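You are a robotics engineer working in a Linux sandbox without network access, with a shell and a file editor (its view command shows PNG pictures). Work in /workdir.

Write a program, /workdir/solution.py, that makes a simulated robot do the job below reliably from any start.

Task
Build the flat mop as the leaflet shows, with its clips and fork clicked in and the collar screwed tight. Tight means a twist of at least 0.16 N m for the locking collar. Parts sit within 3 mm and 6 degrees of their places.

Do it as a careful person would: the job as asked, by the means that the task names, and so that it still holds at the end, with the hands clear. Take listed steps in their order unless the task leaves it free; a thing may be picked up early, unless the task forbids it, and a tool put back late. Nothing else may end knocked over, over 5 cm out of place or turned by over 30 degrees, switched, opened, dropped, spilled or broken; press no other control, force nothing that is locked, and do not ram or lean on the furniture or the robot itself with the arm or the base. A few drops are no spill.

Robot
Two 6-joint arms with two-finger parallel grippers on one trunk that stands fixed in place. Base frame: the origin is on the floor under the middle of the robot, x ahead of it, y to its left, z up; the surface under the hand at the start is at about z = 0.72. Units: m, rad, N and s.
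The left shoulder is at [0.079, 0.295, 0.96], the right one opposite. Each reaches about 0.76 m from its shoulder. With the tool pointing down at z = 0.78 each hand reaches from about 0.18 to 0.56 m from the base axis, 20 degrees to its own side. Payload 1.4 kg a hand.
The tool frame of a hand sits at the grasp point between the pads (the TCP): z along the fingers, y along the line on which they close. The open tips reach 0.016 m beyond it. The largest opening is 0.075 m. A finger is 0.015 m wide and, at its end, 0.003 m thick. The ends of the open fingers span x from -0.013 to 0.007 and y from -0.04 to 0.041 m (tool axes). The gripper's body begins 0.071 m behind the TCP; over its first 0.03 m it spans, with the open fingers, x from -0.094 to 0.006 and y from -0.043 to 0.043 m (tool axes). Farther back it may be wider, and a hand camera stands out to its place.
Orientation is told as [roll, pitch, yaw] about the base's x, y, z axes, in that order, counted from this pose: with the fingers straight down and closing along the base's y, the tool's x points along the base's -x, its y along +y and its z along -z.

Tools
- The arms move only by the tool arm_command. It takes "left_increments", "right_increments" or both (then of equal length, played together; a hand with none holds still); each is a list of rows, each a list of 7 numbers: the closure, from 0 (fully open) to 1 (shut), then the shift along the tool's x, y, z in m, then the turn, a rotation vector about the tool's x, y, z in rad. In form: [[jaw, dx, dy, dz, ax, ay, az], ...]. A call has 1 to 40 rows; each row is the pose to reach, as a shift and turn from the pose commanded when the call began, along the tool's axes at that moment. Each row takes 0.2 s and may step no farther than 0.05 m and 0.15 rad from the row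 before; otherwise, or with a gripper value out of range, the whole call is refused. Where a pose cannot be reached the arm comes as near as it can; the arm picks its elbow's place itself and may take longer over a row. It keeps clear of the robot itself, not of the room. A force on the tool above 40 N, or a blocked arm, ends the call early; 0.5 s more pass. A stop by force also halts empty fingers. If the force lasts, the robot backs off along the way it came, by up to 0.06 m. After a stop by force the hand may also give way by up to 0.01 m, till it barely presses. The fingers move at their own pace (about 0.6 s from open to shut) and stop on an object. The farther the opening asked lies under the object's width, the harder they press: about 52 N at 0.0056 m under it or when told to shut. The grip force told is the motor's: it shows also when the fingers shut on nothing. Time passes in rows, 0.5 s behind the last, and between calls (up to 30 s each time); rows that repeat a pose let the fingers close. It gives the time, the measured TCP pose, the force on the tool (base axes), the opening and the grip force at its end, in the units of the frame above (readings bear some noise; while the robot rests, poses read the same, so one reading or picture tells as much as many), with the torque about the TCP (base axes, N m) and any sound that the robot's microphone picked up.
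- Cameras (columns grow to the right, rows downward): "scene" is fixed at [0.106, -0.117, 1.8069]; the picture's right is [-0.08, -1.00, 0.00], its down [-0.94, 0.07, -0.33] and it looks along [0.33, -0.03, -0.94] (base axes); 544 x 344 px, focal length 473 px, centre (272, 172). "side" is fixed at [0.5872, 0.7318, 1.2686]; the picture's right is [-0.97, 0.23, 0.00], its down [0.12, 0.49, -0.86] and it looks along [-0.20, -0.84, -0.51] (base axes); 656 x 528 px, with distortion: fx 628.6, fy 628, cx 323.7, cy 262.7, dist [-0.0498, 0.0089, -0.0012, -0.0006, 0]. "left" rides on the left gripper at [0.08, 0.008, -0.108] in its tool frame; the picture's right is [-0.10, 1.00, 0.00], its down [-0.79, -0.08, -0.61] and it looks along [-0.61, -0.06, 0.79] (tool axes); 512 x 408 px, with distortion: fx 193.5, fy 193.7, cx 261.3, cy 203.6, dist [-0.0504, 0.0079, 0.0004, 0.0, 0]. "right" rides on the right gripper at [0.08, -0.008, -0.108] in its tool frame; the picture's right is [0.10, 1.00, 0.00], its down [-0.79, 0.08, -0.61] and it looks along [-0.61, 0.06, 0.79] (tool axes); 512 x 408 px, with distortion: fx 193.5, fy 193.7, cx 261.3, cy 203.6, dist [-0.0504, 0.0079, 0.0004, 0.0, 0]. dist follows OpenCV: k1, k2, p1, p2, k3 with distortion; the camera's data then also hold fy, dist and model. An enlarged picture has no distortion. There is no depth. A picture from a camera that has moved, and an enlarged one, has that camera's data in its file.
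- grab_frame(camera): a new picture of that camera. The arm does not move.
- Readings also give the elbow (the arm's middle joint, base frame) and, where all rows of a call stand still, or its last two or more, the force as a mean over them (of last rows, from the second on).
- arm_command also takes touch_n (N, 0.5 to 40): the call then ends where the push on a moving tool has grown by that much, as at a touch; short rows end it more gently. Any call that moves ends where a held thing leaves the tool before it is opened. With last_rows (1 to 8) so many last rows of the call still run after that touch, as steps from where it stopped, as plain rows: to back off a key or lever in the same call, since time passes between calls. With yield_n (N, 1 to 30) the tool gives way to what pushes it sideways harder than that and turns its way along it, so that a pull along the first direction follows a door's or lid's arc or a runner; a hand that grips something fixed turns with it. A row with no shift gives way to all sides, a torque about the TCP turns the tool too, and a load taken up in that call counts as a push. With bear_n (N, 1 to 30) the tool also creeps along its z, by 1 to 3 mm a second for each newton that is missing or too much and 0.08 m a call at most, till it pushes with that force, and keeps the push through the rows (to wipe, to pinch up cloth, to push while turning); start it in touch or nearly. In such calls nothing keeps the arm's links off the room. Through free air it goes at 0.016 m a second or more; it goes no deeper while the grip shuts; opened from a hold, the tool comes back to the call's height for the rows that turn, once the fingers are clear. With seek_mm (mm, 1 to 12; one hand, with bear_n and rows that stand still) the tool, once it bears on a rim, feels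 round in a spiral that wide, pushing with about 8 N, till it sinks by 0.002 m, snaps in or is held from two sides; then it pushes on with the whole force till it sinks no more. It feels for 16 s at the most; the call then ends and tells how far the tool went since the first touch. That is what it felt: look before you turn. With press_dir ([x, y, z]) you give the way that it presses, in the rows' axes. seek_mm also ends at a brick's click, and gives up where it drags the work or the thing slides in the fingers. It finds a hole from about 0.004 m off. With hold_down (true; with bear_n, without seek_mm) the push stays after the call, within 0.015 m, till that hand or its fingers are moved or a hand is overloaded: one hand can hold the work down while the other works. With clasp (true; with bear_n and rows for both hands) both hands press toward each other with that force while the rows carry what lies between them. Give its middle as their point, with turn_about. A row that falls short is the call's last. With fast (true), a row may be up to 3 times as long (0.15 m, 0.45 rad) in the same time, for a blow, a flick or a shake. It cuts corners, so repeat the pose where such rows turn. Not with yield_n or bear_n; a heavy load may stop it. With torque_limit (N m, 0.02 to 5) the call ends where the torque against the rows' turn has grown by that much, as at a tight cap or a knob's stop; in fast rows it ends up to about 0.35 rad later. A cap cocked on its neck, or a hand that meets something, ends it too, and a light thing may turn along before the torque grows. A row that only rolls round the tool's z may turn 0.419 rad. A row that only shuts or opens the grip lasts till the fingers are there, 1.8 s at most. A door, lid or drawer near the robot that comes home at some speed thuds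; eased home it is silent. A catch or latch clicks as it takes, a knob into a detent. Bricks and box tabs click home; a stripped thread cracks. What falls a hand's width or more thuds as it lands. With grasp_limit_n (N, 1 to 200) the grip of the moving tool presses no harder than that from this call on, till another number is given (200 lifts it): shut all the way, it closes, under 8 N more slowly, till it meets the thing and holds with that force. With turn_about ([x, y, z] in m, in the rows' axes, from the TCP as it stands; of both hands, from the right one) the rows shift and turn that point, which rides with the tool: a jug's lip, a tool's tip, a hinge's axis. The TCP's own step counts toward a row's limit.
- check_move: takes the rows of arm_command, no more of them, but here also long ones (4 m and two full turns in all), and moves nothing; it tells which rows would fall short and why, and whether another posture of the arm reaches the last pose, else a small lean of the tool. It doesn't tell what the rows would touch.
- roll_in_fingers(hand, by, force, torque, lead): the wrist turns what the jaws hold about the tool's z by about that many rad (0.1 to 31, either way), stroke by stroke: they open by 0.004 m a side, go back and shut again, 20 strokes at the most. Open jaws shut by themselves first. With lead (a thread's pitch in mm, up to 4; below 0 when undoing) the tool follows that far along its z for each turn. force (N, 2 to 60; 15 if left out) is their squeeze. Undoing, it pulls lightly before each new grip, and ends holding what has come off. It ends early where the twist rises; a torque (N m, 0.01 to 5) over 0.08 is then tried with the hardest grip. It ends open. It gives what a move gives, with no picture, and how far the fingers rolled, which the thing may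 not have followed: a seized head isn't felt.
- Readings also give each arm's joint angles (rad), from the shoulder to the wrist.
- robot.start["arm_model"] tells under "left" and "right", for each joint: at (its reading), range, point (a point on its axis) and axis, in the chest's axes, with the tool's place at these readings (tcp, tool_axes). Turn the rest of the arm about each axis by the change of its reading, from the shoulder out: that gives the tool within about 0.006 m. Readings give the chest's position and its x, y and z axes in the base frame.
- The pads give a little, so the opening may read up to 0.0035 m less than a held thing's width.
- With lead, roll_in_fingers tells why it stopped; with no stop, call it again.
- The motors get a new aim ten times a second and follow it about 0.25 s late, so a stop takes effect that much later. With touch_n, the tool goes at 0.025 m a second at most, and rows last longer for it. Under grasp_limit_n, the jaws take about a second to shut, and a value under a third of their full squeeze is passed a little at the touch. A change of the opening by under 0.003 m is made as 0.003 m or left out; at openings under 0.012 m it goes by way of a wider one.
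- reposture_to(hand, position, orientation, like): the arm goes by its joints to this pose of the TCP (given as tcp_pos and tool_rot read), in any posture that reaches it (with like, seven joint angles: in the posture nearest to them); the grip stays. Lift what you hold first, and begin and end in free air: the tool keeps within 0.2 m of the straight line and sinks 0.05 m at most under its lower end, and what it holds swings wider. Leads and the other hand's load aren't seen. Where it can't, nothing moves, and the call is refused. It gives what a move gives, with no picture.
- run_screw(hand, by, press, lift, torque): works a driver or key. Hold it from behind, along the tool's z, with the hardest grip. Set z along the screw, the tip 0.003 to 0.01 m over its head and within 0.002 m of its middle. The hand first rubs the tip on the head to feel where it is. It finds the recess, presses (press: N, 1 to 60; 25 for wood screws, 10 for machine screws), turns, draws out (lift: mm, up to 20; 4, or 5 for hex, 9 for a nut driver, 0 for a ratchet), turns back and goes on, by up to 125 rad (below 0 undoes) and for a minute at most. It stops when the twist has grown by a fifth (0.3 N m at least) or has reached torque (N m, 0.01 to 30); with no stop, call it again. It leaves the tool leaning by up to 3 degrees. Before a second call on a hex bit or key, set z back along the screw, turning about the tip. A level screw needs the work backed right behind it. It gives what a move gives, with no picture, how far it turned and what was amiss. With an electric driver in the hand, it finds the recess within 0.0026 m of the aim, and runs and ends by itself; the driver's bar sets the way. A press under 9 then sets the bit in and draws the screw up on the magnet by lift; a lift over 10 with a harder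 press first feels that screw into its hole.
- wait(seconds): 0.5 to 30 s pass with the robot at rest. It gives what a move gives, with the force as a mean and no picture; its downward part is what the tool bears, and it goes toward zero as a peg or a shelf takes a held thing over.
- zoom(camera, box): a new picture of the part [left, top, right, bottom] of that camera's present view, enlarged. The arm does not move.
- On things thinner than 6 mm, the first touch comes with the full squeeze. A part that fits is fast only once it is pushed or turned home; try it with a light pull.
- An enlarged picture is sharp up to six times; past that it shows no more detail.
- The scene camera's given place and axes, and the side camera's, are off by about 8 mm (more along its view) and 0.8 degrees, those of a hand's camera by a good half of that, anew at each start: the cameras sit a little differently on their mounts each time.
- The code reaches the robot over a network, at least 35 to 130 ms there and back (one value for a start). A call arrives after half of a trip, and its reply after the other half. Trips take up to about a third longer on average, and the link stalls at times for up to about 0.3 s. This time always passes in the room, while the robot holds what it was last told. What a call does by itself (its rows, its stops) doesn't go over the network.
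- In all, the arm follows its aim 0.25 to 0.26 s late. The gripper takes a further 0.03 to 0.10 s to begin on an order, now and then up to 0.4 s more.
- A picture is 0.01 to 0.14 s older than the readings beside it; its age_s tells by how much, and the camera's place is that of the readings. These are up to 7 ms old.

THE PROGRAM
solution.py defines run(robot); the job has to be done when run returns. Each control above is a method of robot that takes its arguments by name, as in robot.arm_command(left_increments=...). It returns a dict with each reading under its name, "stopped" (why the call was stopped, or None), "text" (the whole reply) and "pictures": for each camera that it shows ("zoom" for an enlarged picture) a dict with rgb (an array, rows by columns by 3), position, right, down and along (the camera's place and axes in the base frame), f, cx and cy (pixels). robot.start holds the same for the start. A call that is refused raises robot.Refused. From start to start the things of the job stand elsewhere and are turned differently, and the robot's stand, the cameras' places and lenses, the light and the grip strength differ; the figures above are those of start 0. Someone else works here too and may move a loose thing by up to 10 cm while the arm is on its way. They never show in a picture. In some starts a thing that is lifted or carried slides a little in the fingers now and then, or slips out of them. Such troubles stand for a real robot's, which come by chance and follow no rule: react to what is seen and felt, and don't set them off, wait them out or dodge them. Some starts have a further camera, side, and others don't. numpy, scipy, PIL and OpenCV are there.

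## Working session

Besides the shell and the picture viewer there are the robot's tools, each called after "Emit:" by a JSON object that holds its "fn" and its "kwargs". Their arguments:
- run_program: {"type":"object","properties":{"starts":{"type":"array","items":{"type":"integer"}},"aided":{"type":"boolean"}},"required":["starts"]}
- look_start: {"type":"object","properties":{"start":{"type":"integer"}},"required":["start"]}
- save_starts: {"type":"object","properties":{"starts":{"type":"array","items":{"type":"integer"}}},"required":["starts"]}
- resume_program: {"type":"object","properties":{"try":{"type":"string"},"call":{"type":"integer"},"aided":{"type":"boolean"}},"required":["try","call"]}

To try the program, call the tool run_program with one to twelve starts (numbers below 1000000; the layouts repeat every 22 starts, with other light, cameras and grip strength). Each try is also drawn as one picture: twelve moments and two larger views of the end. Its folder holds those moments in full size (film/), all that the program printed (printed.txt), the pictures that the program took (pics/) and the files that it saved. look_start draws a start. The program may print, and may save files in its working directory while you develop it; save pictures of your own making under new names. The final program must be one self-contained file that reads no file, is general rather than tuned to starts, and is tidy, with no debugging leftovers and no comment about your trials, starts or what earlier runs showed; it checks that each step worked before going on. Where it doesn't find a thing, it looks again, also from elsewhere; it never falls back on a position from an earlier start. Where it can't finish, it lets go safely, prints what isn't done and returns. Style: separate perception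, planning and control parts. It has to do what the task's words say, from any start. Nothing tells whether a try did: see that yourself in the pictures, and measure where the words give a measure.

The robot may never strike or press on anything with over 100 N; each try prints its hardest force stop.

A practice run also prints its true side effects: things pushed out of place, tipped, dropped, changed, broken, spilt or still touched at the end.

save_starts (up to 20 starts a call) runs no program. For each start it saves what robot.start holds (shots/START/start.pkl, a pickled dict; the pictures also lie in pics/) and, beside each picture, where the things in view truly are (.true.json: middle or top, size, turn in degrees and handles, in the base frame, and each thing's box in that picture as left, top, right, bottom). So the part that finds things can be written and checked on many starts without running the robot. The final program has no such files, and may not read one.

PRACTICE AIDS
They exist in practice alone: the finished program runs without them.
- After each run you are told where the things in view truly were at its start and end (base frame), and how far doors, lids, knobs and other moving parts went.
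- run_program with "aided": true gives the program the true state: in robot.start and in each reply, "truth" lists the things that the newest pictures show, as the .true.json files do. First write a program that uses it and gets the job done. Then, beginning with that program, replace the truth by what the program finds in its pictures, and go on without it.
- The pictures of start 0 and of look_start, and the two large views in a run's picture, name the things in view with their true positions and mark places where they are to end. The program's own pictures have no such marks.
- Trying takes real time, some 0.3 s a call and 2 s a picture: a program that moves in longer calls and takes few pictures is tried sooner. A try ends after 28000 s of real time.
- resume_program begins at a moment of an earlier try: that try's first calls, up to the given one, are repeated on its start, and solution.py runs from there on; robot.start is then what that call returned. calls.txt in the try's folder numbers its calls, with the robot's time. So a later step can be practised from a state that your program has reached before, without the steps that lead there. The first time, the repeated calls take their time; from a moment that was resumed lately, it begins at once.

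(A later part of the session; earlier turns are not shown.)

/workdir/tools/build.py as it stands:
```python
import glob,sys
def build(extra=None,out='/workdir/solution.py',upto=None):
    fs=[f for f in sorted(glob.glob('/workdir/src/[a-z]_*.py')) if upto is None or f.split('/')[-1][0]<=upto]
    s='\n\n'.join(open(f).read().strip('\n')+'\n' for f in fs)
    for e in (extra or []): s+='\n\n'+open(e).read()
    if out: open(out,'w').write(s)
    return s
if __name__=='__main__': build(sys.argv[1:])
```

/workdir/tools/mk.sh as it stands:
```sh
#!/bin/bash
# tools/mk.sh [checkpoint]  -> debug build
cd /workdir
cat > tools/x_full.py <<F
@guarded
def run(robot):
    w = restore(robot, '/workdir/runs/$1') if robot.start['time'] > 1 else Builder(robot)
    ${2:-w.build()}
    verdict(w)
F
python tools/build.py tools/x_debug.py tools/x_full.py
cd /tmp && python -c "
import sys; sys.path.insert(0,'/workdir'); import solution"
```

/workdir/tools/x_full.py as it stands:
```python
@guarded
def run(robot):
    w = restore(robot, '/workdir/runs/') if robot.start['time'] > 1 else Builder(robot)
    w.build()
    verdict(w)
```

View /tmp/m153.png

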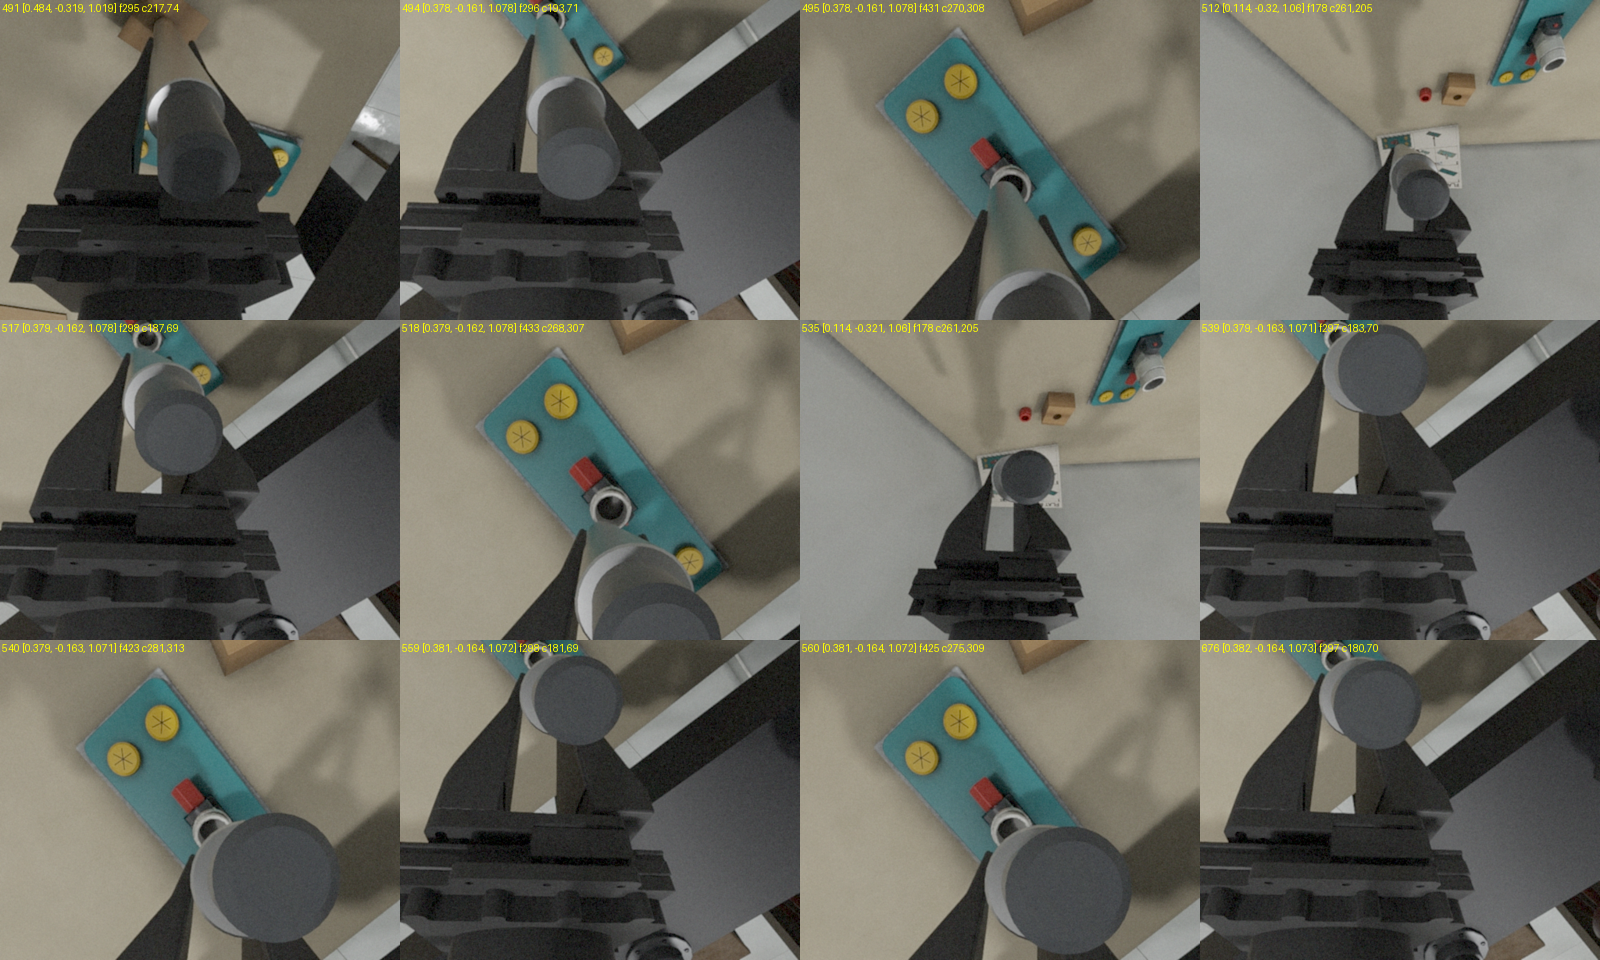

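```bash
cd /workdir && tools/mk.sh; ls src; sed -n 1,272p src/j_*.py | cut -c1-150
```

```text
a_geometry.py
b_kinematics.py
c_models.py
d_perception.py
e_calibration.py
e_search.py
e_vision.py
f_planning.py
g_transfer.py
h_control.py
i_worker.py
j_fitter.py
k_screw.py
l_main.py
# =============================================================================
# Control: fitting the parts
# =============================================================================

SNAPPING = CLIP, FORK
HOPS = [mm((0, 0), (1.4, 0), (-1.4, 0)), mm((0, 0), (2.8, 0), (-2.8, 0), (0, 1.3), (0, -1.3)),
        mm((1.4, 1.3), (-1.4, -1.3), (1.4, -1.3), (-1.4, 1.3))]
SINGLE_HOPS = [[hop] for hop in mm((0, 0), (1.7, 0), (-1.7, 0), (0, 1.2), (0, -1.2), (3.2, 0), (-3.2, 0), (0, 0))]
PIN_LEANS = [axis * 2.3 * DEG for axis in (0 * Z, Z, -Z, -Y, Y)]
STRIDE, PIN_WEIGHT = 4 * MM, 2.0
COLLAR_HOPS = [mm((0, 0))] * 3


@dataclass
class Fitting:
    """A part that has been let go in its seat, and whether it has been found to be home."""
    step: Step
    seat: np.ndarray
    secured: bool = False


class Fitter(Worker):
    """Puts parts into their seats."""

    def __init__(self, robot):
        super().__init__(robot)
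        self.last = None

    def lacking(self, step, seat):
        """How far the held part still has to go to a seat's pose, by the arm's readings."""
        return (seat - self.arms[self.load.hand].tool @ self.load.pose)[:3, 3] @ seat[:3, :3] @ step.way

    def advance(self, step, seat, depth, pace=0.003):
        """Moves the held part along its way till it should have entered that deep; gives how deep it has."""
        arm, way = self.arms[self.load.hand], seat[:3, :3] @ step.way
        arm.slide(shift((self.lacking(step, seat) - step.depth + depth) * way) @ arm.tool, pace)
        return step.depth - self.lacking(step, seat)

    def line_up(self, step, visit, tolerance=0.55 * MM):
        """Brings the held part by sight to just before its seat; gives the seat's pose and the approach."""
        arm, before = self.arms[visit.hand], shift(-(step.depth + HOVER) * step.way)
        seat = step.kind.twin_near(self.world.plate @ visit.station.seat, visit.pose)
        tip = step.way * (step.kind.hull.corners @ step.way).max()
        way = seat[:3, :3] @ step.way
        target = shift(-6 * MM * way) @ seat @ before @ inv(self.load.pose)
        self.go(arm.hand, shift(-0.008 * way) @ target)
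        approach, planned = Approach(arm, target, way), self.load
        for attempt in range(5):
            approach.settle(target, 0.45 * MM if attempt else np.inf, apply(self.load.pose, tip))
            close_up = self.check_load(also=[apply(seat @ before, tip) + 0.012 * way])
            plate = sight_plate(self.cameras, self.world, arm.hand, 0 if attempt else 0.01, [close_up], self.load)
            part = arm.tool @ self.load.pose
            seat = step.kind.twin_near(plate @ visit.station.seat, part)
            target = seat @ before @ inv(self.load.pose)
            miss = apply(inv(seat @ before) @ part, tip) - tip
            aside, lean = np.linalg.norm(np.cross(miss, step.way)), np.linalg.norm(gap(part, seat)[3:])
            note("line", attempt, miss * 1000, gap(part, seat)[3:] / DEG)
            home = step.kind.twin_near(self.world.plate @ visit.station.seat, part) @ inv(self.load.pose)
            self.check_room(planned, home)
            if aside < tolerance * (1 + attempt / 4) and lean < 1.5 * DEG and abs(miss @ step.way) < 2 * MM:
                break
        return seat, approach

    def line_up_collar(self, step, visit):
        """Brings the collar over the tube, whose top it would hide from there and is so seen from beside it."""
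        arm, before = self.arms[visit.hand], shift((step.depth + HOVER) * Z)
        top = apply(self.world.plate @ TUBE_SEAT, TUBE_LENGTH * Z)
        look = beside(self.space(arm.hand), visit.pose @ before @ inv(self.load.pose), self.load, top)
        self.go(arm.hand, shift(0.01 * Z) @ look)
        approach, planned = Approach(arm, look, -Z), self.load
        approach.settle(look)
        view = self.check_load(also=[top - 0.04 * Z, *around(top, 0.015)])
        plate = self.world.plate
        with suppress(Trouble):
            plate = sight_plate(self.cameras, self.world, arm.hand, 0.01, (), self.load)
        view.camera = self.cameras.pose(arm.hand)
        tube = sight_tube(view, plate @ TUBE_SEAT, Thing(COLLAR, arm.tool @ self.load.pose).solids)
        seat = COLLAR.twin_near(tube @ inv(TUBE_SEAT) @ COLLAR_SEAT, visit.pose)
        target = seat @ before @ inv(self.load.pose)
        self.check_room(planned, seat @ inv(self.load.pose))
        arm.slide(shift(0.008 * Z) @ target)
        approach.settle(target, 0.5 * MM)
        return seat, approach

    def probe(self, step, seat, depth=12 * MM):
        """Tries the held part in the opening that it stands before; gives the seat's pose if it goes in that deep."""
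        arm, entered = self.arms[self.load.hand], self.advance(step, seat, depth)
        note("IN", step.kind.name, "entered", entered * 1000, "of", depth * 1000, arm.push)
        if entered < depth - 5 * MM:
            arm.exert(4 * seat[:3, :3] @ step.way, apply(arm.tool, PADS))
            entered = step.depth - self.lacking(step, seat)
            note("  nudged", entered * 1000, arm.push)
        return seat if entered > depth - 6.5 * MM else None

    def probe_tube(self, step, seat):
        """Tries the tube in the socket and looks where its foot has got to, as the rim may swing it aside."""
        if self.probe(step, seat) is None:
            return None
        self.check_load()
        foot = (inv(seat) @ self.arms[self.load.hand].tool @ self.load.pose)[:3, 3]
        note("FOOT", foot * 1000)
        return seat if np.hypot(*foot[:2]) < 8 * MM and foot[2] < step.depth - 3 * MM else None

    def centre_collar(self, seat, tolerance, guess):
        """Moves the collar aside till the tube is seen in its middle.

        A camera that looks from the side can't tell how far off they are; that way, the tool goes to a guessed place.
        """
        arm, tube = self.arms[self.load.hand], seat @ inv(COLLAR_SEAT) @ TUBE_SEAT
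        blind = blind_way(arm.tool)
        for _ in range(4):
            view = self.check_load()
            collar, miss = arm.tool @ self.load.pose, 0 * Z
            with suppress(Trouble):
                seen = (sight_shoulder if blind.any() else sight_knob)(view, tube, collar)
                miss = (seen - apply(collar, COLLAR_LIP * Z)) * (1, 1, 0)
            note("  knob", miss * 1000)
            miss += blind * (blind @ (guess - apply(arm.tool, PADS) - miss))
            if np.linalg.norm(miss) < tolerance:
                return
            arm.slide(shift(miss) @ arm.tool)

    def probe_collar(self, step, seat):
        """Lowers the collar over the knob and then over the tube's shoulder, on which its lip may land."""
        arm = self.arms[self.load.hand]
        start = apply(arm.tool, PADS)
        for depth in mm(14, 28):
            if self.probe(step, seat, depth) is None:
                return None
            self.centre_collar(seat, 1.2 * MM, start)
        for hop in mm(0, 2.5, -2.5, 4.5, -4.5):
            self.advance(step, seat, 37 * MM)
            self.centre_collar(seat, 0.6 * MM, start + hop * blind_way(arm.tool))
            if self.probe(step, seat, 53 * MM) is not None:
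                return seat
            arm.relax()
        return None

    def feed(self, arm, plate, home, way, weight=0.0):
        """Moves the tool along a way to a pose, both in the plate's frame; gives the plate's pose and the way left.

        The tool bears down with a weight, and its push grows while it lags. The light plate gives way to a little
        more, so each stride is checked by sight. In the first one, the joints' play looks like such a slide.
        """
        force, plates, lefts = weight / 2, [plate], [np.inf, (home - inv(plate) @ arm.tool)[:3, 3] @ way]
        while lefts[-1] > 0 and force < 3 + weight and np.linalg.norm(gap(plates[0], plate)[:3]) < 0.012:
            ahead, before = plate[:3, :3] @ way, arm.tool
            arm.exert(force * ahead - weight * Z, apply(before, PADS), plate @ shift((STRIDE - lefts[-1]) * way) @ home)
            self.world.calibration.loosen_plate(3 * MM)
            with suppress(Trouble):
                plate = sight_plate(self.cameras, self.world, arm.hand, 0.012, (), self.load)
            plates.append(plate)
            lefts.append((home - inv(plate) @ arm.tool)[:3, 3] @ way)
            note("FEED", force, "left", lefts[-1] * 1000, "slid", gap(plates[0], plate)[:3] @ ahead * 1000, arm.push @ plate[:3, :3], gap(home, inv(pl
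            force = max(force + 1 - gap(before, arm.tool)[:3] @ ahead / STRIDE, 0)
            dragged = len(plates) > 3 and gap(plates[-3], plate)[:3] @ ahead > 0.7 * STRIDE
            if lefts[-3] - lefts[-1] < STRIDE / 2 and (dragged or force > 2 * weight or lefts[-1] < STRIDE):
                break
        return plate, lefts[-1]

    def probe_pin(self, step, seat):
        """Feeds the pin through the holes, leaning it anew where it misses the far one or sticks, or else out again.

        Gives the seat if it stays in. Once past the first rim it bears down: if it lifts the plate, it takes it along.
        """
        arm = self.arms[self.load.hand]
        on_plate = min(step.seats, key=lambda T: np.linalg.norm(gap(self.world.plate @ T, seat)))
        way, home = on_plate[:3, :3] @ step.way, shift(self.lacking(step, seat) * step.way) @ inv(seat) @ arm.tool
        outside = shift(-(step.depth + HOVER) * way) @ on_plate @ home
        plate, left = self.feed(arm, seat @ inv(on_plate), shift((HOVER + 5 * MM) * way) @ outside, way)
        if left > 3 * MM:
            return None
        for lean in PIN_LEANS:
            leaning = on_plate @ turn(lean)
            plate, left = self.feed(arm, plate, leaning @ home, leaning[:3, :3] @ step.way, PIN_WEIGHT)
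            if left < 4 * MM:
                return plate @ on_plate
            arm.relax()
            note("lean after", lean / DEG)
            leaving = left > 15 * MM or lean is PIN_LEANS[-1]
            back = outside if leaving else shift(-(left + 6 * MM) * way) @ on_plate @ home
            plate, left = self.feed(arm, plate, back, -way, PIN_WEIGHT)
            if leaving and left < HOVER + 3 * MM:
                return None
        return plate @ on_plate

    def enter(self, step, visit):
        """Feels for the opening: a part that lands on the rim is lifted and tried a little aside. Gives the seat."""
        arm = self.arms[visit.hand]
        probe = {PIN: self.probe_pin, TUBE: self.probe_tube, COLLAR: self.probe_collar}.get(step.kind, self.probe)
        for hops in {PIN: SINGLE_HOPS, TUBE: SINGLE_HOPS, COLLAR: COLLAR_HOPS}.get(step.kind, HOPS):
            seat, approach = (self.line_up_collar if step.kind is COLLAR else self.line_up)(step, visit)
            start = arm.tool
            across = start[:3, 1] * np.copysign(1, start[:3, 1] @ seat[:3, 1])
            sideways = np.c_[unit(np.cross(across, approach.way)), across]
            for hop in hops:
                if hop.any():
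                    note("hop", hop * 1000)
                    approach.settle(shift(sideways @ hop) @ start, 0.5 * MM)
                with arm.way_back():
                    entered = probe(step, seat)
                if entered is not None:
                    return entered
                arm.relax()
                arm.slide(shift(-0.004 * approach.way) @ start, 0.004)
            self.world.calibration.loosen_plate(2 * MM)
        raise Trouble(f"the {step.kind.name} does not go in")

    def lower_socket(self, step, seat):
        """Lowers the socket to the fork's floor, past the low walls on which it may land."""
        arm = self.arms[self.load.hand]
        start, lacks = arm.tool, []
        for aside in mm(0, 2.5, -2.5, 4.5, -4.5, 0):
            if lacks:
                arm.slide(shift(aside * seat[:3, 1]) @ start, 0.003)
            self.advance(step, seat, step.depth + 2 * MM)
            arm.exert(-5 * Z, apply(arm.tool, PADS))
            lacks.append(self.lacking(step, seat))
            note("LACK", aside * 1000, lacks[-1] * 1000, arm.push)
            arm.relax()
            if lacks[-1] < max(2.3 * MM, lacks[0] - 3.5 * MM):
                break

    def bear(self, arm, point, forces):
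        """Presses down harder and harder till there is a click."""
        for force in forces:
            if self.link.latched or not arm.exert(-force * Z, apply(arm.tool, point)):
                break
            note("PRESS", force, apply(arm.tool, point) * 1000, arm.push, self.link.latched)
        arm.relax()

    def press(self, step, seat, short=0.0):
        """Pushes on a part that lies that far short of its seat, with the fingertips or by a pinch; gives the hand."""
        visit = plan_press(self.world, step, seat)
        arm, on_plate = self.arms[visit.hand], inv(self.world.plate) @ visit.tool
        way = visit.pose[:3, :3] @ step.way
        self.park(other_hand(arm.hand))
        arm.open_to(visit.grasp.width)
        self.go(arm.hand, shift(0.025 * Z - (short + 0.015) * way) @ visit.tool)
        approach = Approach(arm, visit.tool, way)
        approach.settle(shift(0.012 * Z - (short + 0.013) * way) @ visit.tool)
        plate = sight_plate(self.cameras, self.world, arm.hand, 0.01)
        approach.settle(shift(-(short + 0.012) * way) @ plate @ on_plate, 1 * MM)
        with arm.way_back(visit.grasp.width):
            if step is LEVELLING:
                arm.slide(shift(2 * MM * way) @ plate @ on_plate, 0.002)
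                arm.exert(2 * way, apply(arm.tool, FINGER_REACH * Z))
                arm.relax()
            elif step.kind is PIN:
                self.feed(arm, plate, shift(2 * MM * way @ plate[:3, :3]) @ on_plate, way @ plate[:3, :3])
                arm.relax()
            else:
                arm.slide(shift(4 * MM * way) @ plate @ on_plate, 0.003)
                arm.open_to(0 if step.kind is SOCKET else visit.grasp.width)
                self.bear(arm, FINGER_REACH * Z, (8, 16, 22, 28, 34))
                arm.open_to(visit.grasp.width)
        arm.slide(shift(-0.025 * way) @ arm.tool, 0.008)
        return arm.hand

    def push_in(self, step, seat):
        """Takes the held part from the opening to the end of its way."""
        arm, way = self.arms[self.load.hand], seat[:3, :3] @ step.way
        if step.kind is SOCKET:
            return self.lower_socket(step, seat)
        if step.kind is not PIN and self.lacking(step, seat) > 2 * MM:
            self.advance(step, seat, *((step.depth - 0.02, 0.005) if step.kind is COLLAR else (step.depth + 2 * MM,)))
        note("LACK", self.lacking(step, seat) * 1000, arm.push)
        if step.kind in SNAPPING:
            return self.bear(arm, PADS, (9, 14, 18, 22))
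        arm.exert((2 if step.kind is PIN else 5) * way, apply(arm.tool, PADS))
        note("LACK", self.lacking(step, seat) * 1000, arm.push, self.link.latched)
        arm.relax()
```

```bash
cd /workdir && sed -n 132,229p src/e_vision.py | cut -c1-150; sed -n 255,330p src/e_vision.py | cut -c1-150
```

```text
class Load:
    """A part in a hand: where it lay, and its poses in the tool's frame as last seen and as gripped or slid to."""
    hand: str
    kind: Kind
    width: float
    lay: np.ndarray
    pose: np.ndarray
    gripped: np.ndarray
    troubles: int = 0

    @property
    def cloud(self):
        return apply(self.pose, self.kind.cloud)

    @property
    def grasp(self):
        return Grasp(inv(self.pose), self.width)


def find_plate(cameras, world, name):
    """The pose of the plate, with what is built on it, wherever a camera sees it."""
    assembly, fits = copy(PLATE), []
    assembly.shape = world.assembly()
    for place in [world.plate[:3, 3]] * bool(world.built) + teal_patches(cameras.balance(name)):
        poses = [PLATE.twin_near(T, world.plate) for T in rest_poses(PLATE, place)]
        fits.append(find_near(assembly, poses, cameras.look(name, around(place, 0.19)), 0.06, 10))
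        if fits[-1].score > SURE:
            break
    best = best_fit(fits)
    if best.score < LIKELY:
        raise Trouble("the plate is not in sight")
    return best.pose


def fit_plate(cameras, world, hand, radius=0.0, close_ups=(), load=None):
    """Fits the plate in a hand's view; with a radius, it is first searched for that far around its last place."""
    arm, T = cameras.arms[hand], world.plate
    views = [cameras.look(hand, around(apply(T, PLATE.hull.corners), 0.01 + radius)), *close_ups]
    things = world.loose + [world.stand] + [load and Thing(load.kind, arm.tool @ load.pose)]
    blockers = [solid for thing in things if thing for solid in thing.solids]
    shape, starts = world.assembly(), [T]
    if radius:
        turned, grain = [T @ turn(Z * a * radius) for a in (-4, -2, 0, 2, 4)], max(3 * MM, radius / 6)
        starts += match(shape, turned, disc(radius, grain), views[0], grain, blockers, keep=2)
    if radius > 0.02:
        starts.append(find_near(PLATE, turned[1:4], views[0], radius, 10, blockers).pose)
    fit = best_fit(fit_edges(shape, T, views, belief(0.01, 0.05), 4 * MM, blockers) for T in starts)
    if fit.score < 0.45:
        raise Trouble("the plate is not where it was")
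    return fit


def sight_plate(cameras, world, hand, *hints):
    """Fits the plate in a hand's view, which corrects both its place and the arm's errors; gives its pose.

    What this view tells little about is taken from the earlier ones.
    """
    arm, fit = cameras.arms[hand], fit_plate(cameras, world, hand, *hints)
    in_tool = inv(arm.tool) @ fit.pose
    world.calibration.update(hand, arm.reading, fit)
    seen, known = arm.tool @ in_tool, belief(1.2 * MM, 0.3 * DEG)
    step = np.linalg.solve(fit.information / 4 + known, known @ gap(seen, world.plate))
    note("   fused", step[:3] * 1000, step[3:] / DEG, "of", gap(seen, world.plate)[:3] * 1000)
    return nudge(seen, step)


def sight_load(view, tool, load, blockers=()):
    """The load as a view shows it in the fingers, where it may have slid or, if nothing else fits, swung far.

    One that other things hide is taken to sit as before.
    """
    pads, held = tool @ shift(PADS), shift(-PADS) @ load.gripped
    end_on = load.kind is TUBE and np.hypot(*apply(inv(load.pose), CAMERA)[:2]) < 0.055
    shape, last = (end_on_tube_shape() if end_on else load.kind.shape).moved(held), tool @ load.pose @ inv(held)
    shown, whole = (len(visible_edges(shape, last, view, solids).points) for solids in (blockers, ()))
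    if shown < min(whole / 2, 35):
        return load
    prior = belief(mm(1.5, 0.5, 1.5), 0.5 * DEG, tool[:3, :3])
    fit = kept = fit_edges(shape, last, [view], prior, 2.5 * MM, blockers, pads)
    prior = belief(mm(3, 0.5, 3), np.array([0.7, 2, 0.7]) * DEG, tool[:3, :3])
    near = range(-12, 13, 3) if end_on else [0]
    for swings, needed in ((near, 0), (range(-42, 43, 6), 0), (range(-108, 109, 6), SURE)):
        swung = [pads @ turn(Y * a * DEG) for a in swings]
        starts = match(shape, swung, disc(0.014, 2 * MM, tool[:3, 0], tool[:3, 2]), view, 2 * MM, blockers)
        slid = best_fit((fit_edges(shape, T, [view], prior, 3 * MM, blockers) for T in starts), kept)
        note("   slid?", kept.score, slid.score, gap(pads, slid.pose)[:3] @ tool[:3, :3] * 1000, gap(pads, slid.pose)[3:] @ tool[:3, 1] / DEG)
        agreeing = slid.support * slid.count / (fit.support * fit.count + 1e-9)
        better = slid.score > fit.score + 0.18 and agreeing > 1 or slid.score > fit.score and agreeing > 1.5
        if better and slid.score > needed:
            fit = slid
        if fit.score > 0.45 and fit.count > 25:
            break
    if fit.score < 0.25:
        raise Trouble(f"the {load.kind.name} is not seen in the fingers")
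    seen = inv(tool) @ fit.pose @ held
    return replace(load, pose=seen, gripped=load.gripped if fit is kept else seen)



def sight_tube(view, foot, blockers):
    """The pose of the tube, which leans by its play over the pose of its foot."""
    fits = []
    for T in match(TUBE.shape, [foot], disc(0.02, 1.5 * MM), view, 1.5 * MM, blockers):
        T = pose(align(Z, apply(T, TUBE_LENGTH * Z) - foot[:3, 3]) @ foot[:3, :3], foot[:3, 3])
        fits.append(fit_edges(TUBE.shape, T, [view], belief(1.5 * MM, 4 * DEG), 2 * MM, blockers, foot))
    fit = best_fit(fits)
    if fit.score < LIKELY or angle(fit.pose[:3, 2], Z) > 5 * DEG:
        raise Trouble("the tube is not seen in the socket")
    return fit.pose


def sight_shoulder(view, tube, collar):
    """Where the middle of the tube's shoulder is, as seen from the side past the collar."""
    return apply(sight_tube(view, tube, Thing(COLLAR, collar).solids), TUBE_SHOULDER * Z)


def sight_knob(view, tube, collar):
    """Where the end of the tube's knob is, as seen from above through the collar."""
    shape, prior = knob_shape(), belief(mm(5, 5, 1), 0.2 * DEG)
    place = np.r_[apply(collar, COLLAR_LIP * Z)[:2], apply(tube, TUBE_LENGTH * Z)[2]]
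    starts = match(shape, [shift(place)], disc(7 * MM, 1 * MM), view, 1 * MM)
    fits = [fit_edges(shape, T, [view], prior, 1.5 * MM) for T in starts]
    fit = max(fits, key=lambda fit: fit.support, default=NO_FIT)
    if fit.support <= 0.7:
        raise Trouble("the knob is not seen through the collar")
    return fit.pose[:3, 3]


def sight_seated(view, step, seat, blockers):
    """The fit of a part in its seat or anywhere on the last of its way there. A pin that is far out hangs its head."""
    kind, stages = step.kind, [(seat, np.arange(-min(step.depth, 0.04), 2 * MM, 1.5 * MM))]
    if kind is PIN:
        stages = [(seat, mm(*np.arange(-25, 2, 1.5))), (seat @ DROOP, mm(*np.arange(-39, -20, 1.5)))]
    starts = []
    for T, depths in stages:
        rolled = [T @ turn(X * a * DEG) for a in (range(-40, 41, 10) if kind is PIN else [0])]
        starts += match(kind.shape, rolled, np.outer(depths, T[:3, :3] @ step.way), view, 1.5 * MM, blockers)
    shifts, turns = ((3, 0.8, 0.8), (10, 2, 2)) if kind is PIN else ((2, 2, 2), (2, 2, 2))
    prior = belief(mm(*shifts), np.array(turns) * DEG, seat[:3, :3])
    fit = fit_edges(kind.shape, seat, [view], prior, 2.5 * MM, blockers)
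    for T in starts:
        other = fit_edges(kind.shape, T, [view], prior, 2.5 * MM, blockers)
        fit = other if other.score > fit.score + 0.05 else fit
    return fit
```

Emit:
{"fn": "run_program", "kwargs": {"starts": [153], "aided": true}}

```text
start 153: the program ran to its end; ended at 1564 s after 939 calls; force stops 0; side effects: none; picture: runs/085_start153/film.png
truly, at the start (base frame, m): mop plate middle [0.355, -0.146, 0.729], turned -2.0 degrees; handle socket middle [0.501, -0.444, 0.759], turned 24.0 degrees; pivot pin middle [0.614, -0.129, 0.728], turned -179.0 degrees; handle tube middle [0.467, -0.291, 0.834], turned -107.0 degrees; cloth clip middle [0.472, -0.015, 0.73], turned -23.0 degrees; cloth clip middle [0.544, 0.009, 0.73], turned -151.0 degrees; cloth clip middle [0.506, 0.063, 0.73], turned -21.0 degrees; cloth clip middle [0.591, -0.182, 0.73], turned -13.0 degrees; swivel fork middle [0.459, 0.188, 0.736], turned 116.0 degrees; locking collar middle [0.48, -0.378, 0.733], turned 41.0 degrees; handle stand middle [0.467, -0.291, 0.745], turned -107.0 degrees; brown card box lid flap middle [0.533, 0.275, 0.721], turned to 0.0 degrees (shut 90.0, open 0.0); brown card box right lid wing middle [0.432, 0.371, 0.721], turned to 0.0 degrees (shut 90.0, open 0.0); brown card box lid middle [0.533, 0.374, 0.721], turned to 0.0 degrees (shut 90.0, open 0.0)
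truly, at the end (base frame, m): mop plate middle [0.353, -0.146, 0.729], turned -3.0 degrees; handle socket middle [0.353, -0.146, 0.783], turned -5.0 degrees; pivot pin middle [0.365, -0.147, 0.762], turned -3.0 degrees; handle tube middle [0.353, -0.146, 0.888], turned 122.0 degrees; cloth clip middle [0.449, -0.127, 0.739], turned -140.0 degrees; cloth clip middle [0.257, -0.165, 0.739], turned 144.0 degrees; cloth clip middle [0.259, -0.119, 0.739], turned -1.0 degrees; cloth clip middle [0.447, -0.173, 0.739], turned 88.0 degrees; swivel fork middle [0.353, -0.146, 0.751], turned -3.0 degrees; locking collar middle [0.353, -0.146, 0.817], turned 31.0 degrees; brown card box right lid wing middle [0.432, 0.371, 0.721], turned to 0.0 degrees (shut 90.0, open 0.0); brown card box right back ear middle [0.422, 0.478, 0.721], turned to 0.0 degrees (shut 90.0, open 0.0); handle stand middle [0.467, -0.291, 0.745], turned -107.0 degrees; brown card box right side middle [0.422, 0.587, 0.721], turned to 0.0 degrees (shut 90.0, open 0.0); brown card box lid middle [0.533, 0.374, 0.721], turned to 0.0 degrees (shut 90.0, open 0.0); brown card box lid flap middle [0.533, 0.275, 0.721], turned to 0.0 degrees (shut 90.0, open 0.0)
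truly, parts that move: brown card box lid flap turns from 90 (shut) to 0 (open) degrees: 0 at the start, 0 to 0 on the way, 0 at the end; brown card box right lid wing turns from 90 (shut) to 0 (open) degrees: 0 at the start, 0 to 0 on the way, 0 at the end; brown card box lid turns from 90 (shut) to 0 (open) degrees: 0 at the start, 0 to 0 on the way, 0 at the end; brown card box right back ear turns from 90 (shut) to 0 (open) degrees: 0 at the start, 0 to 0 on the way, 0 at the end; brown card box right side turns from 90 (shut) to 0 (open) degrees: 0 at the start, 0 to 0 on the way, 0 at the end; brown card box left lid wing turns from 90 (shut) to 0 (open) degrees: 0 at the start, 0 to 0 on the way, 0 at the end; brown card box back wall turns from 90 (shut) to 0 (open) degrees: -0 at the start, -0 to -0 on the way, -0 at the end
```

```bash
cd /workdir && grep -n -A62 "The pin is on" runs/085_start153/log.txt | cut -d- -f2- | cut -c1-200; for n in 483 491 494 495; do cat runs/084_start153/pics/${n}_zoom.json | tr -d ' \n' | cut -c1-400; echo; done
```

```text
549:[451 58s] PRINT The pin is on.
[451 58s] CHECKPOINT step 7
[451 59s] plan r-22,r-22 at [ 0.47 -0.29  0.84]  spare 102
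[452 59s]   cmd right 1 {} F [-1.6 -2.2  0.5] T [ 0.02 -0.03  0.02] w 41.9 | 
[455 59s]    settle [-0.37 -1.56  2.74]
[455 59s]    lead [ 2.37  8.39 -0.35 -2.13 -4.17  4.17] run [-1. -1. -1.  1.  1. -1.] q [-0.28  0.68  1.38  1.2  -0.37  1.32] [ 0.41  1.5  -2.73]
[456 60s]   thing 0.91 0.93 n74 tube err [1.1 0.8 1.2] true [0.467, -0.291, 0.834] yaw -107.0 tilt 0 yaw -11.7
[457 60s]    settle [-0.47 -0.83  0.79]
[457 60s]    lead [ 3.04  9.03  0.63 -4.   -5.38  5.98] run [-1. -1. -1.  1.  1. -1.] q [-0.28  0.7   1.34  1.24 -0.36  1.32] [ 0.88  2.32 -3.58]
[458 60s] pick miss [0.64 0.18 1.31]
[459 60s] pick miss [-0.13 -0.23 -1.1 ]
[460 60s] pick miss [-0.33 -0.64  2.12]
[461 60s]   cmd right 1 {} F [ 0.1 -0.1  0.1] T [-0.04  0.02 -0.01] w 20.5 | 
[463 60s]    slid? 0.870 0.870 [ 0.18 -0.    0.59] 0.594
[463 60s]   load 0.88 0.98 n120 [-0.13  0.04  0.48 -0.21  0.44 -0.06] err [1.2 1.8 1.2] true [0.466, -0.291, 0.887] yaw -107.0 tilt 1
[463 60s] plan r-22 at [ 0.35 -0.14  0.89]  spare 181
[463 60s] CHECKPOINT holding
[467 60s]    settle [-1.95  0.71  1.09]
[467 60s]    lead [-6.35  7.64 -5.26 -1.32 -0.58 -6.27] run [ 1. -1. -1.  1.  1.  1.] q [ 0.8   0.23  1.85  1.1   0.39 -1.5 ] [ 2.21 -0.48 -1.08]
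[468 61s]    slid? 0.911 0.775 [4.86 0.36 2.6 ] 2.863
[468 61s]   load 0.93 0.97 n121 [-0.04  0.01  0.62  0.29 -0.07  0.12] err [1.7 0.7 0.3] true [0.35, -0.145, 0.938] yaw 120.0 tilt 1
[469 61s]   plate 0.75 0.92 n324 err [2.6 2.9 0.2] true [0.353, -0.146, 0.729] yaw -2.0 tilt 0 yaw -2.0
[469 61s]    fused [-0.02 -0.04 -0.07] [-0.14  0.01  0.03] of [-0.68 -0.52 -0.13]
[469 61s] line 0 [3.09 1.63 6.9 ] [-0.45  0.07 -0.  ]
[470 61s]    settle [0.13 1.06 1.04]
[471 61s]    settle [ 0.98  0.58 -0.12]
[472 61s]    settle [-0.17  0.1  -1.95]
[472 61s]    lead [-4.81  1.97  1.02 -2.56  2.4  -4.36] run [ 1. -1. -1.  1.  1.  1.] q [ 0.8   0.24  1.86  1.08  0.4  -1.5 ] [ 1.56 -1.32  0.33]
[473 61s]    slid? 0.913 0.755 [5.46 0.37 2.82] 3.583
[473 61s]   load 0.93 0.97 n121 [-0.1   0.05  0.56  0.27  0.14  0.11] err [2.1 1.7 0.4] true [0.353, -0.146, 0.929] yaw 121.0 tilt 0
[474 61s]   plate 0.74 0.92 n295 err [2.2 2.7 0.1] true [0.353, -0.146, 0.729] yaw -2.0 tilt 0 yaw -1.9
[474 61s]    fused [-0.05 -0.03 -0.08] [-0.32 -0.1   0.02] of [-0.33 -0.41 -0.11]
[474 61s] line 1 [-0.26  0.14 -1.88] [0.21 0.03 0.  ]
[475 61s] IN tube entered 9.957 of 12.000 [-0.7 -0.3  1.1]
[476 61s]    slid? 0.917 0.757 [5.48 0.41 2.82] 3.599
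[476 61s]   load 0.93 0.97 n121 [-0.04  0.05  0.57  0.27  0.16  0.11] err [ 2.   1.4 -0.6] true [0.353, -0.146, 0.918] yaw 121.0 tilt 0
[476 61s] FOOT [-0.53  0.05 30.06]
[477 62s] LACK 0.700 [ 0.5 -0.7 -2.2]
[478 62s] LACK 0.085 [ 0.1 -0.9 -4.1] True
[480 62s]   cmd right 1 {} F [-1.1  1.6 -1. ] T [ 0.02  0.03 -0.02] w 38.5 | 
[482 62s]   plate 0.77 0.93 n146 err [1.  2.8 0.3] true [0.353, -0.146, 0.729] yaw -2.0 tilt 0 yaw -1.7
[482 62s]    fused [-0.11 -0.01 -0.16] [ 0.05 -0.25  0.  ] of [-0.05 -0.07 -0.31]
[483 62s] SEATED tube [ 1.1  -0.94  0.67 -0.09 -0.26 -0.  ] 0.810 err [ 0.3  2.8 -0.6] true [0.354, -0.146, 0.888] yaw 121.0 tilt 0
[483 62s] PRINT The tube is on.
[483 62s] CHECKPOINT step 8
[483 64s] plan r0,r0,r-48,r-48 at [ 0.48 -0.37  0.74]  spare 103
[484 64s]   cmd right 1 {} F [-0.4 -0.8 -0.7] T [ 0.01 -0.01  0.02] w 59.5 | 
[488 65s]    settle [0.19 0.16 3.13]
[488 65s]    lead [-2.19  8.99 -1.75 -3.29 -4.24 -4.11] run [ 1. -1. -1.  1.  1.  1.] q [-0.27  0.77  1.48  0.91  0.02  1.58] [-0.17 -0.19 -3.11]
[489 65s]   thing 0.86 0.84 n146 collar err [2.7 0.8 0.8] true [0.48, -0.378, 0.733] yaw 41.0 tilt 0 yaw -0.0
[490 65s]    settle [0.76 0.17 0.57]
[490 65s]    lead [-3.35  7.53  2.46 -6.25 -6.   -1.33] run [ 1. -1. -1.  1.  1.  1.] q [-0.28  0.78  1.47  0.92  0.02  1.57] [-0.96 -0.38 -3.7 ]
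[491 65s] pick miss [ 0.14 -0.66  0.94]
[492 65s] pick miss [-0.56  0.4  -1.63]
[493 65s] pick miss [-0.26 -0.53  0.82]
[494 65s]   cmd right 1 {} F [1.2 0.2 1.6] T [0.01 0.01 0.04] w 37.7 | 
[496 66s]    slid? 0.783 0.796 [ 0.83 -0.   -1.49] -0.107
[496 66s]   load 0.80 0.96 n127 [ 0.65  0.01 -1.26  0.   -0.04 -0.02] err [ 2.5  1.8 -0.2] true [0.476, -0.377, 0.758] yaw 41.0 tilt 1
[496 68s] plan r0,r-48,r-48 at [ 0.47 -0.29  0.79]  spare 76
[498 68s]    slid? 0.730 0.811 [ 1.17  0.12 -1.83] 0.257
[498 68s]   load 0.76 0.93 n127 [ 0.58  0.17 -0.96  0.   -0.04 -0.03] err [ 2.9  2.7 -0.4] true [0.465, -0.291, 0.806] yaw 143.0 tilt 0
[499 68s]    settle [0.13 1.12 2.94]
[499 68s]    lead [-4.04  8.84 -3.02 -1.18 -4.95 -7.  ] run [ 1. -1. -1.  1.  1.  1.] q [0.02 0.86 1.33 0.97 0.02 0.08] [-0.11 -1.13 -2.9 ]
{"position":[0.4736,-0.2938,1.0258],"right":[-0.9547,-0.2958,0.0335],"down":[-0.2784,0.9273,0.2505],"along":[-0.1051,0.2298,-0.9676],"f":474.2,"cx":233.3,"cy":312.5,"age_s":0.037}

{"position":[0.4837,-0.3187,1.0192],"right":[-0.953,-0.2959,0.0652],"down":[-0.2715,0.9293,0.2503],"along":[-0.1347,0.2209,-0.966],"f":294.6,"cx":216.8,"cy":74.3,"age_s":0.033}

{"position":[0.3775,-0.161,1.0785],"right":[-0.6775,-0.7347,0.0341],"down":[-0.7073,0.6635,0.244],"along":[-0.2018,0.1412,-0.9691],"f":296.1,"cx":192.9,"cy":71.0,"age_s":0.031}

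{"position":[0.3775,-0.161,1.0785],"right":[-0.6775,-0.7347,0.0341],"down":[-0.7073,0.6635,0.2439],"along":[-0.2018,0.1412,-0.9692],"f":431.3,"cx":269.7,"cy":308.0,"age_s":0.036}
```

```bash
cd /workdir && sed -n 18,92p src/e_vision.py | cut -c1-150; grep -n "def end_on_tube_shape" -A14 src/c_models.py; grep -n "def tube_shape" -A14 src/c_models.py; ls runs/085_start153/ | grep -E "46[0-9]|47[0-9]"; ls runs/085_start153/pics | grep -E "^(4[6-9]|5[0-3])[0-9]_.*png" | tr '\n' ' '
```

```text
    return unit(sight * (1, 1, 0)) if abs(sight[2]) < 0.6 else 0 * Z


def table_patch(xs, ys):
    return np.array(list(itertools.product(xs, ys, (TABLE_Z, TABLE_Z + 0.05))))


class Cameras:
    """Takes enlarged pictures of chosen places and gives each one its camera's true pose."""

    def __init__(self, link, arms):
        self.link, self.arms = link, arms
        self.lenses = {name: link.readings["pictures"][name] for name in ("scene", *HANDS)}
        self.mounts = {name: camera_pose(lens) for name, lens in self.lenses.items()}
        for hand, arm in arms.items():
            self.mounts[hand] = inv(arm.reading) @ self.mounts[hand]
        self.chromas = {name: (0.0, 0.0) for name in self.lenses}

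    def pose(self, name):
        return self.arms[name].tool @ self.mounts[name] if name in HANDS else self.mounts[name]

    def frame(self, name, points):
        """The part of the camera's plain picture that holds these points."""
        lens = self.lenses[name]
        size = np.array(lens["rgb"].shape[1::-1])
        if points is None:
            return [0, 0, *map(int, size)]
        local = apply(inv(self.pose(name)), points)
        rays = np.clip(local[:, :2] / np.maximum(local[:, 2:], 0.01), -1.6, 1.6)
        k1, k2 = lens.get("dist", (0, 0))[:2]
        squares = (rays**2).sum(axis=1, keepdims=True)
        uv = np.clip((lens["cx"], lens["cy"]) + lens["f"] * rays * (1 + k1 * squares + k2 * squares**2), 0, size)
        half = size / 2 * np.clip((np.ptp(uv, axis=0) / size).max(), 1 / 6, 1)
        middle = np.clip((uv.min(axis=0) + uv.max(axis=0)) / 2, half, size - half)
        return [int(v) for v in np.r_[middle - half, middle + half]]

    def look(self, name, points=None):
        reply = self.link.call("zoom", camera=name, box=self.frame(name, points))
        picture, blockers = reply["pictures"]["zoom"], []
        for hand, arm in self.arms.items():
            if hand == name or name not in HANDS:
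                solids = finger_solids(arm.width) + (HAND_BODY[:1] if hand == name else HAND_BODY)
                blockers += [solid.moved(arm.tool) for solid in solids]
        return View(picture["rgb"], self.pose(name), picture["f"], (picture["cx"] - 0.5, picture["cy"] - 0.5),
                    self.chromas[name], blockers)

    def balance(self, name):
        """Learns the table's colour in this camera's pictures; gives its whole view."""
        view = self.look(name)
        uv = view.project(disc(0.2, 0.01) + (0.45, -0.1, TABLE_Z))
        self.chromas[name] = view.table_chroma = np.median(chroma(sample(view.image, uv[view.shows(uv)])), axis=1)
        return view

    def fit_mount(self, hand):
        """Corrects a hand camera's place by the open fingers that it shows; tells whether they were clear."""
        arm = self.arms[hand]
        view = self.look(hand, apply(arm.tool, mm((20, 57, 10), (-20, -57, 10))))
        view.camera, view.blockers = self.mounts[hand], []
        fit = fit_fingertips(view, arm.width)
        if fit.support > 0.8:
            self.mounts[hand] = inv(fit.pose) @ self.mounts[hand]
        return fit.support > 0.8

    def align(self, name, seen, true):
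        """Corrects the scene camera's place by a thing on the table whose true pose has become known."""
        if name not in HANDS:
            correction = nudge(shift(seen[:3, 3]), gap(seen, true) * (1, 1, 1, 0, 0, 1)) @ shift(-seen[:3, 3])
            self.mounts[name] = correction @ self.mounts[name]

    def tiles(self, name):
        """Views that together cover the table."""
        return [self.look(name, table_patch(xs, (y - 0.23, y + 0.23)))
                for y in (-0.45, -0.08, 0.29) for xs in ((0.2, 0.52), (0.46, 0.8))]


141:def end_on_tube_shape():
142-    """The tube as seen from just over its knob. Its shiny foot is left out, as it melts into the rim below it."""
143-    shape = tube_shape(PLAIN, 1.5 * MM)
144-    return replace(shape, edges=shape.edges[shape.edges[:, 2] > 2 * MM])
145-
146-
147-def knob_shape():
148-    """The end of the knob on the tube, which is all that shows of it through the collar."""
149-    shape = body(DARK, [mm_drum((8, -22), (8, -2), (6.2, 0))], 0.1 * MM, 1.5 * MM)
150-    return replace(shape, edges=shape.edges[shape.edges[:, 2] > -3 * MM], skin=shape.skin[shape.skin[:, 2] > -3 * MM])
151-
152-
153-def collar_shape():
154-    shape = body(RED, [mm_drum((19.6, 0), (19.6, 20.4)), mm_drum((18.1, 20.4), (18.1, 27))], 1 * MM)
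155-    return (shape + rim(RED, ring(12.3 * MM, 0), shift(Z * COLLAR_HEIGHT))
136:def tube_shape(knob_colour=DARK, spacing=2.5 * MM):
137-    return (body(METAL, [mm_drum((11, 0), (11, 190))], 0.3 * MM, 4 * MM)
138-            + body(knob_colour, [mm_drum((8, 190), (8, 210), (6.2, 212))], 0.3 * MM, spacing))
139-
140-
141-def end_on_tube_shape():
142-    """The tube as seen from just over its knob. Its shiny foot is left out, as it melts into the rim below it."""
143-    shape = tube_shape(PLAIN, 1.5 * MM)
144-    return replace(shape, edges=shape.edges[shape.edges[:, 2] > 2 * MM])
145-
146-
147-def knob_shape():
148-    """The end of the knob on the tube, which is all that shows of it through the collar."""
149-    shape = body(DARK, [mm_drum((8, -22), (8, -2), (6.2, 0))], 0.1 * MM, 1.5 * MM)
150-    return replace(shape, edges=shape.edges[shape.edges[:, 2] > -3 * MM], skin=shape.skin[shape.skin[:, 2] > -3 * MM])
ck_463.pkl
fit_463_load.jpg
fit_468_load.jpg
fit_469_plate.jpg
fit_473_load.jpg
fit_474_plate.jpg
fit_476_load.jpg
460_zoom.png 462_zoom.png 463_zoom.png 465_zoom.png 468_zoom.png 470_zoom.png 472_zoom.png 474_zoom.png 476_zoom.png 478_zoom.png 480_zoom.png 482_zoom.png 484_zoom.png 486_zoom.png 488_zoom.png 490_zoom.png 495_zoom.png 496_zoom.png 498_zoom.png 499_zoom.png 500_zoom.png 501_zoom.png 507_zoom.png 514_zoom.png 519_zoom.png 520_zoom.png 524_zoom.png 525_zoom.png 527_zoom.png 534_zoom.png 535_zoom.png 
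```

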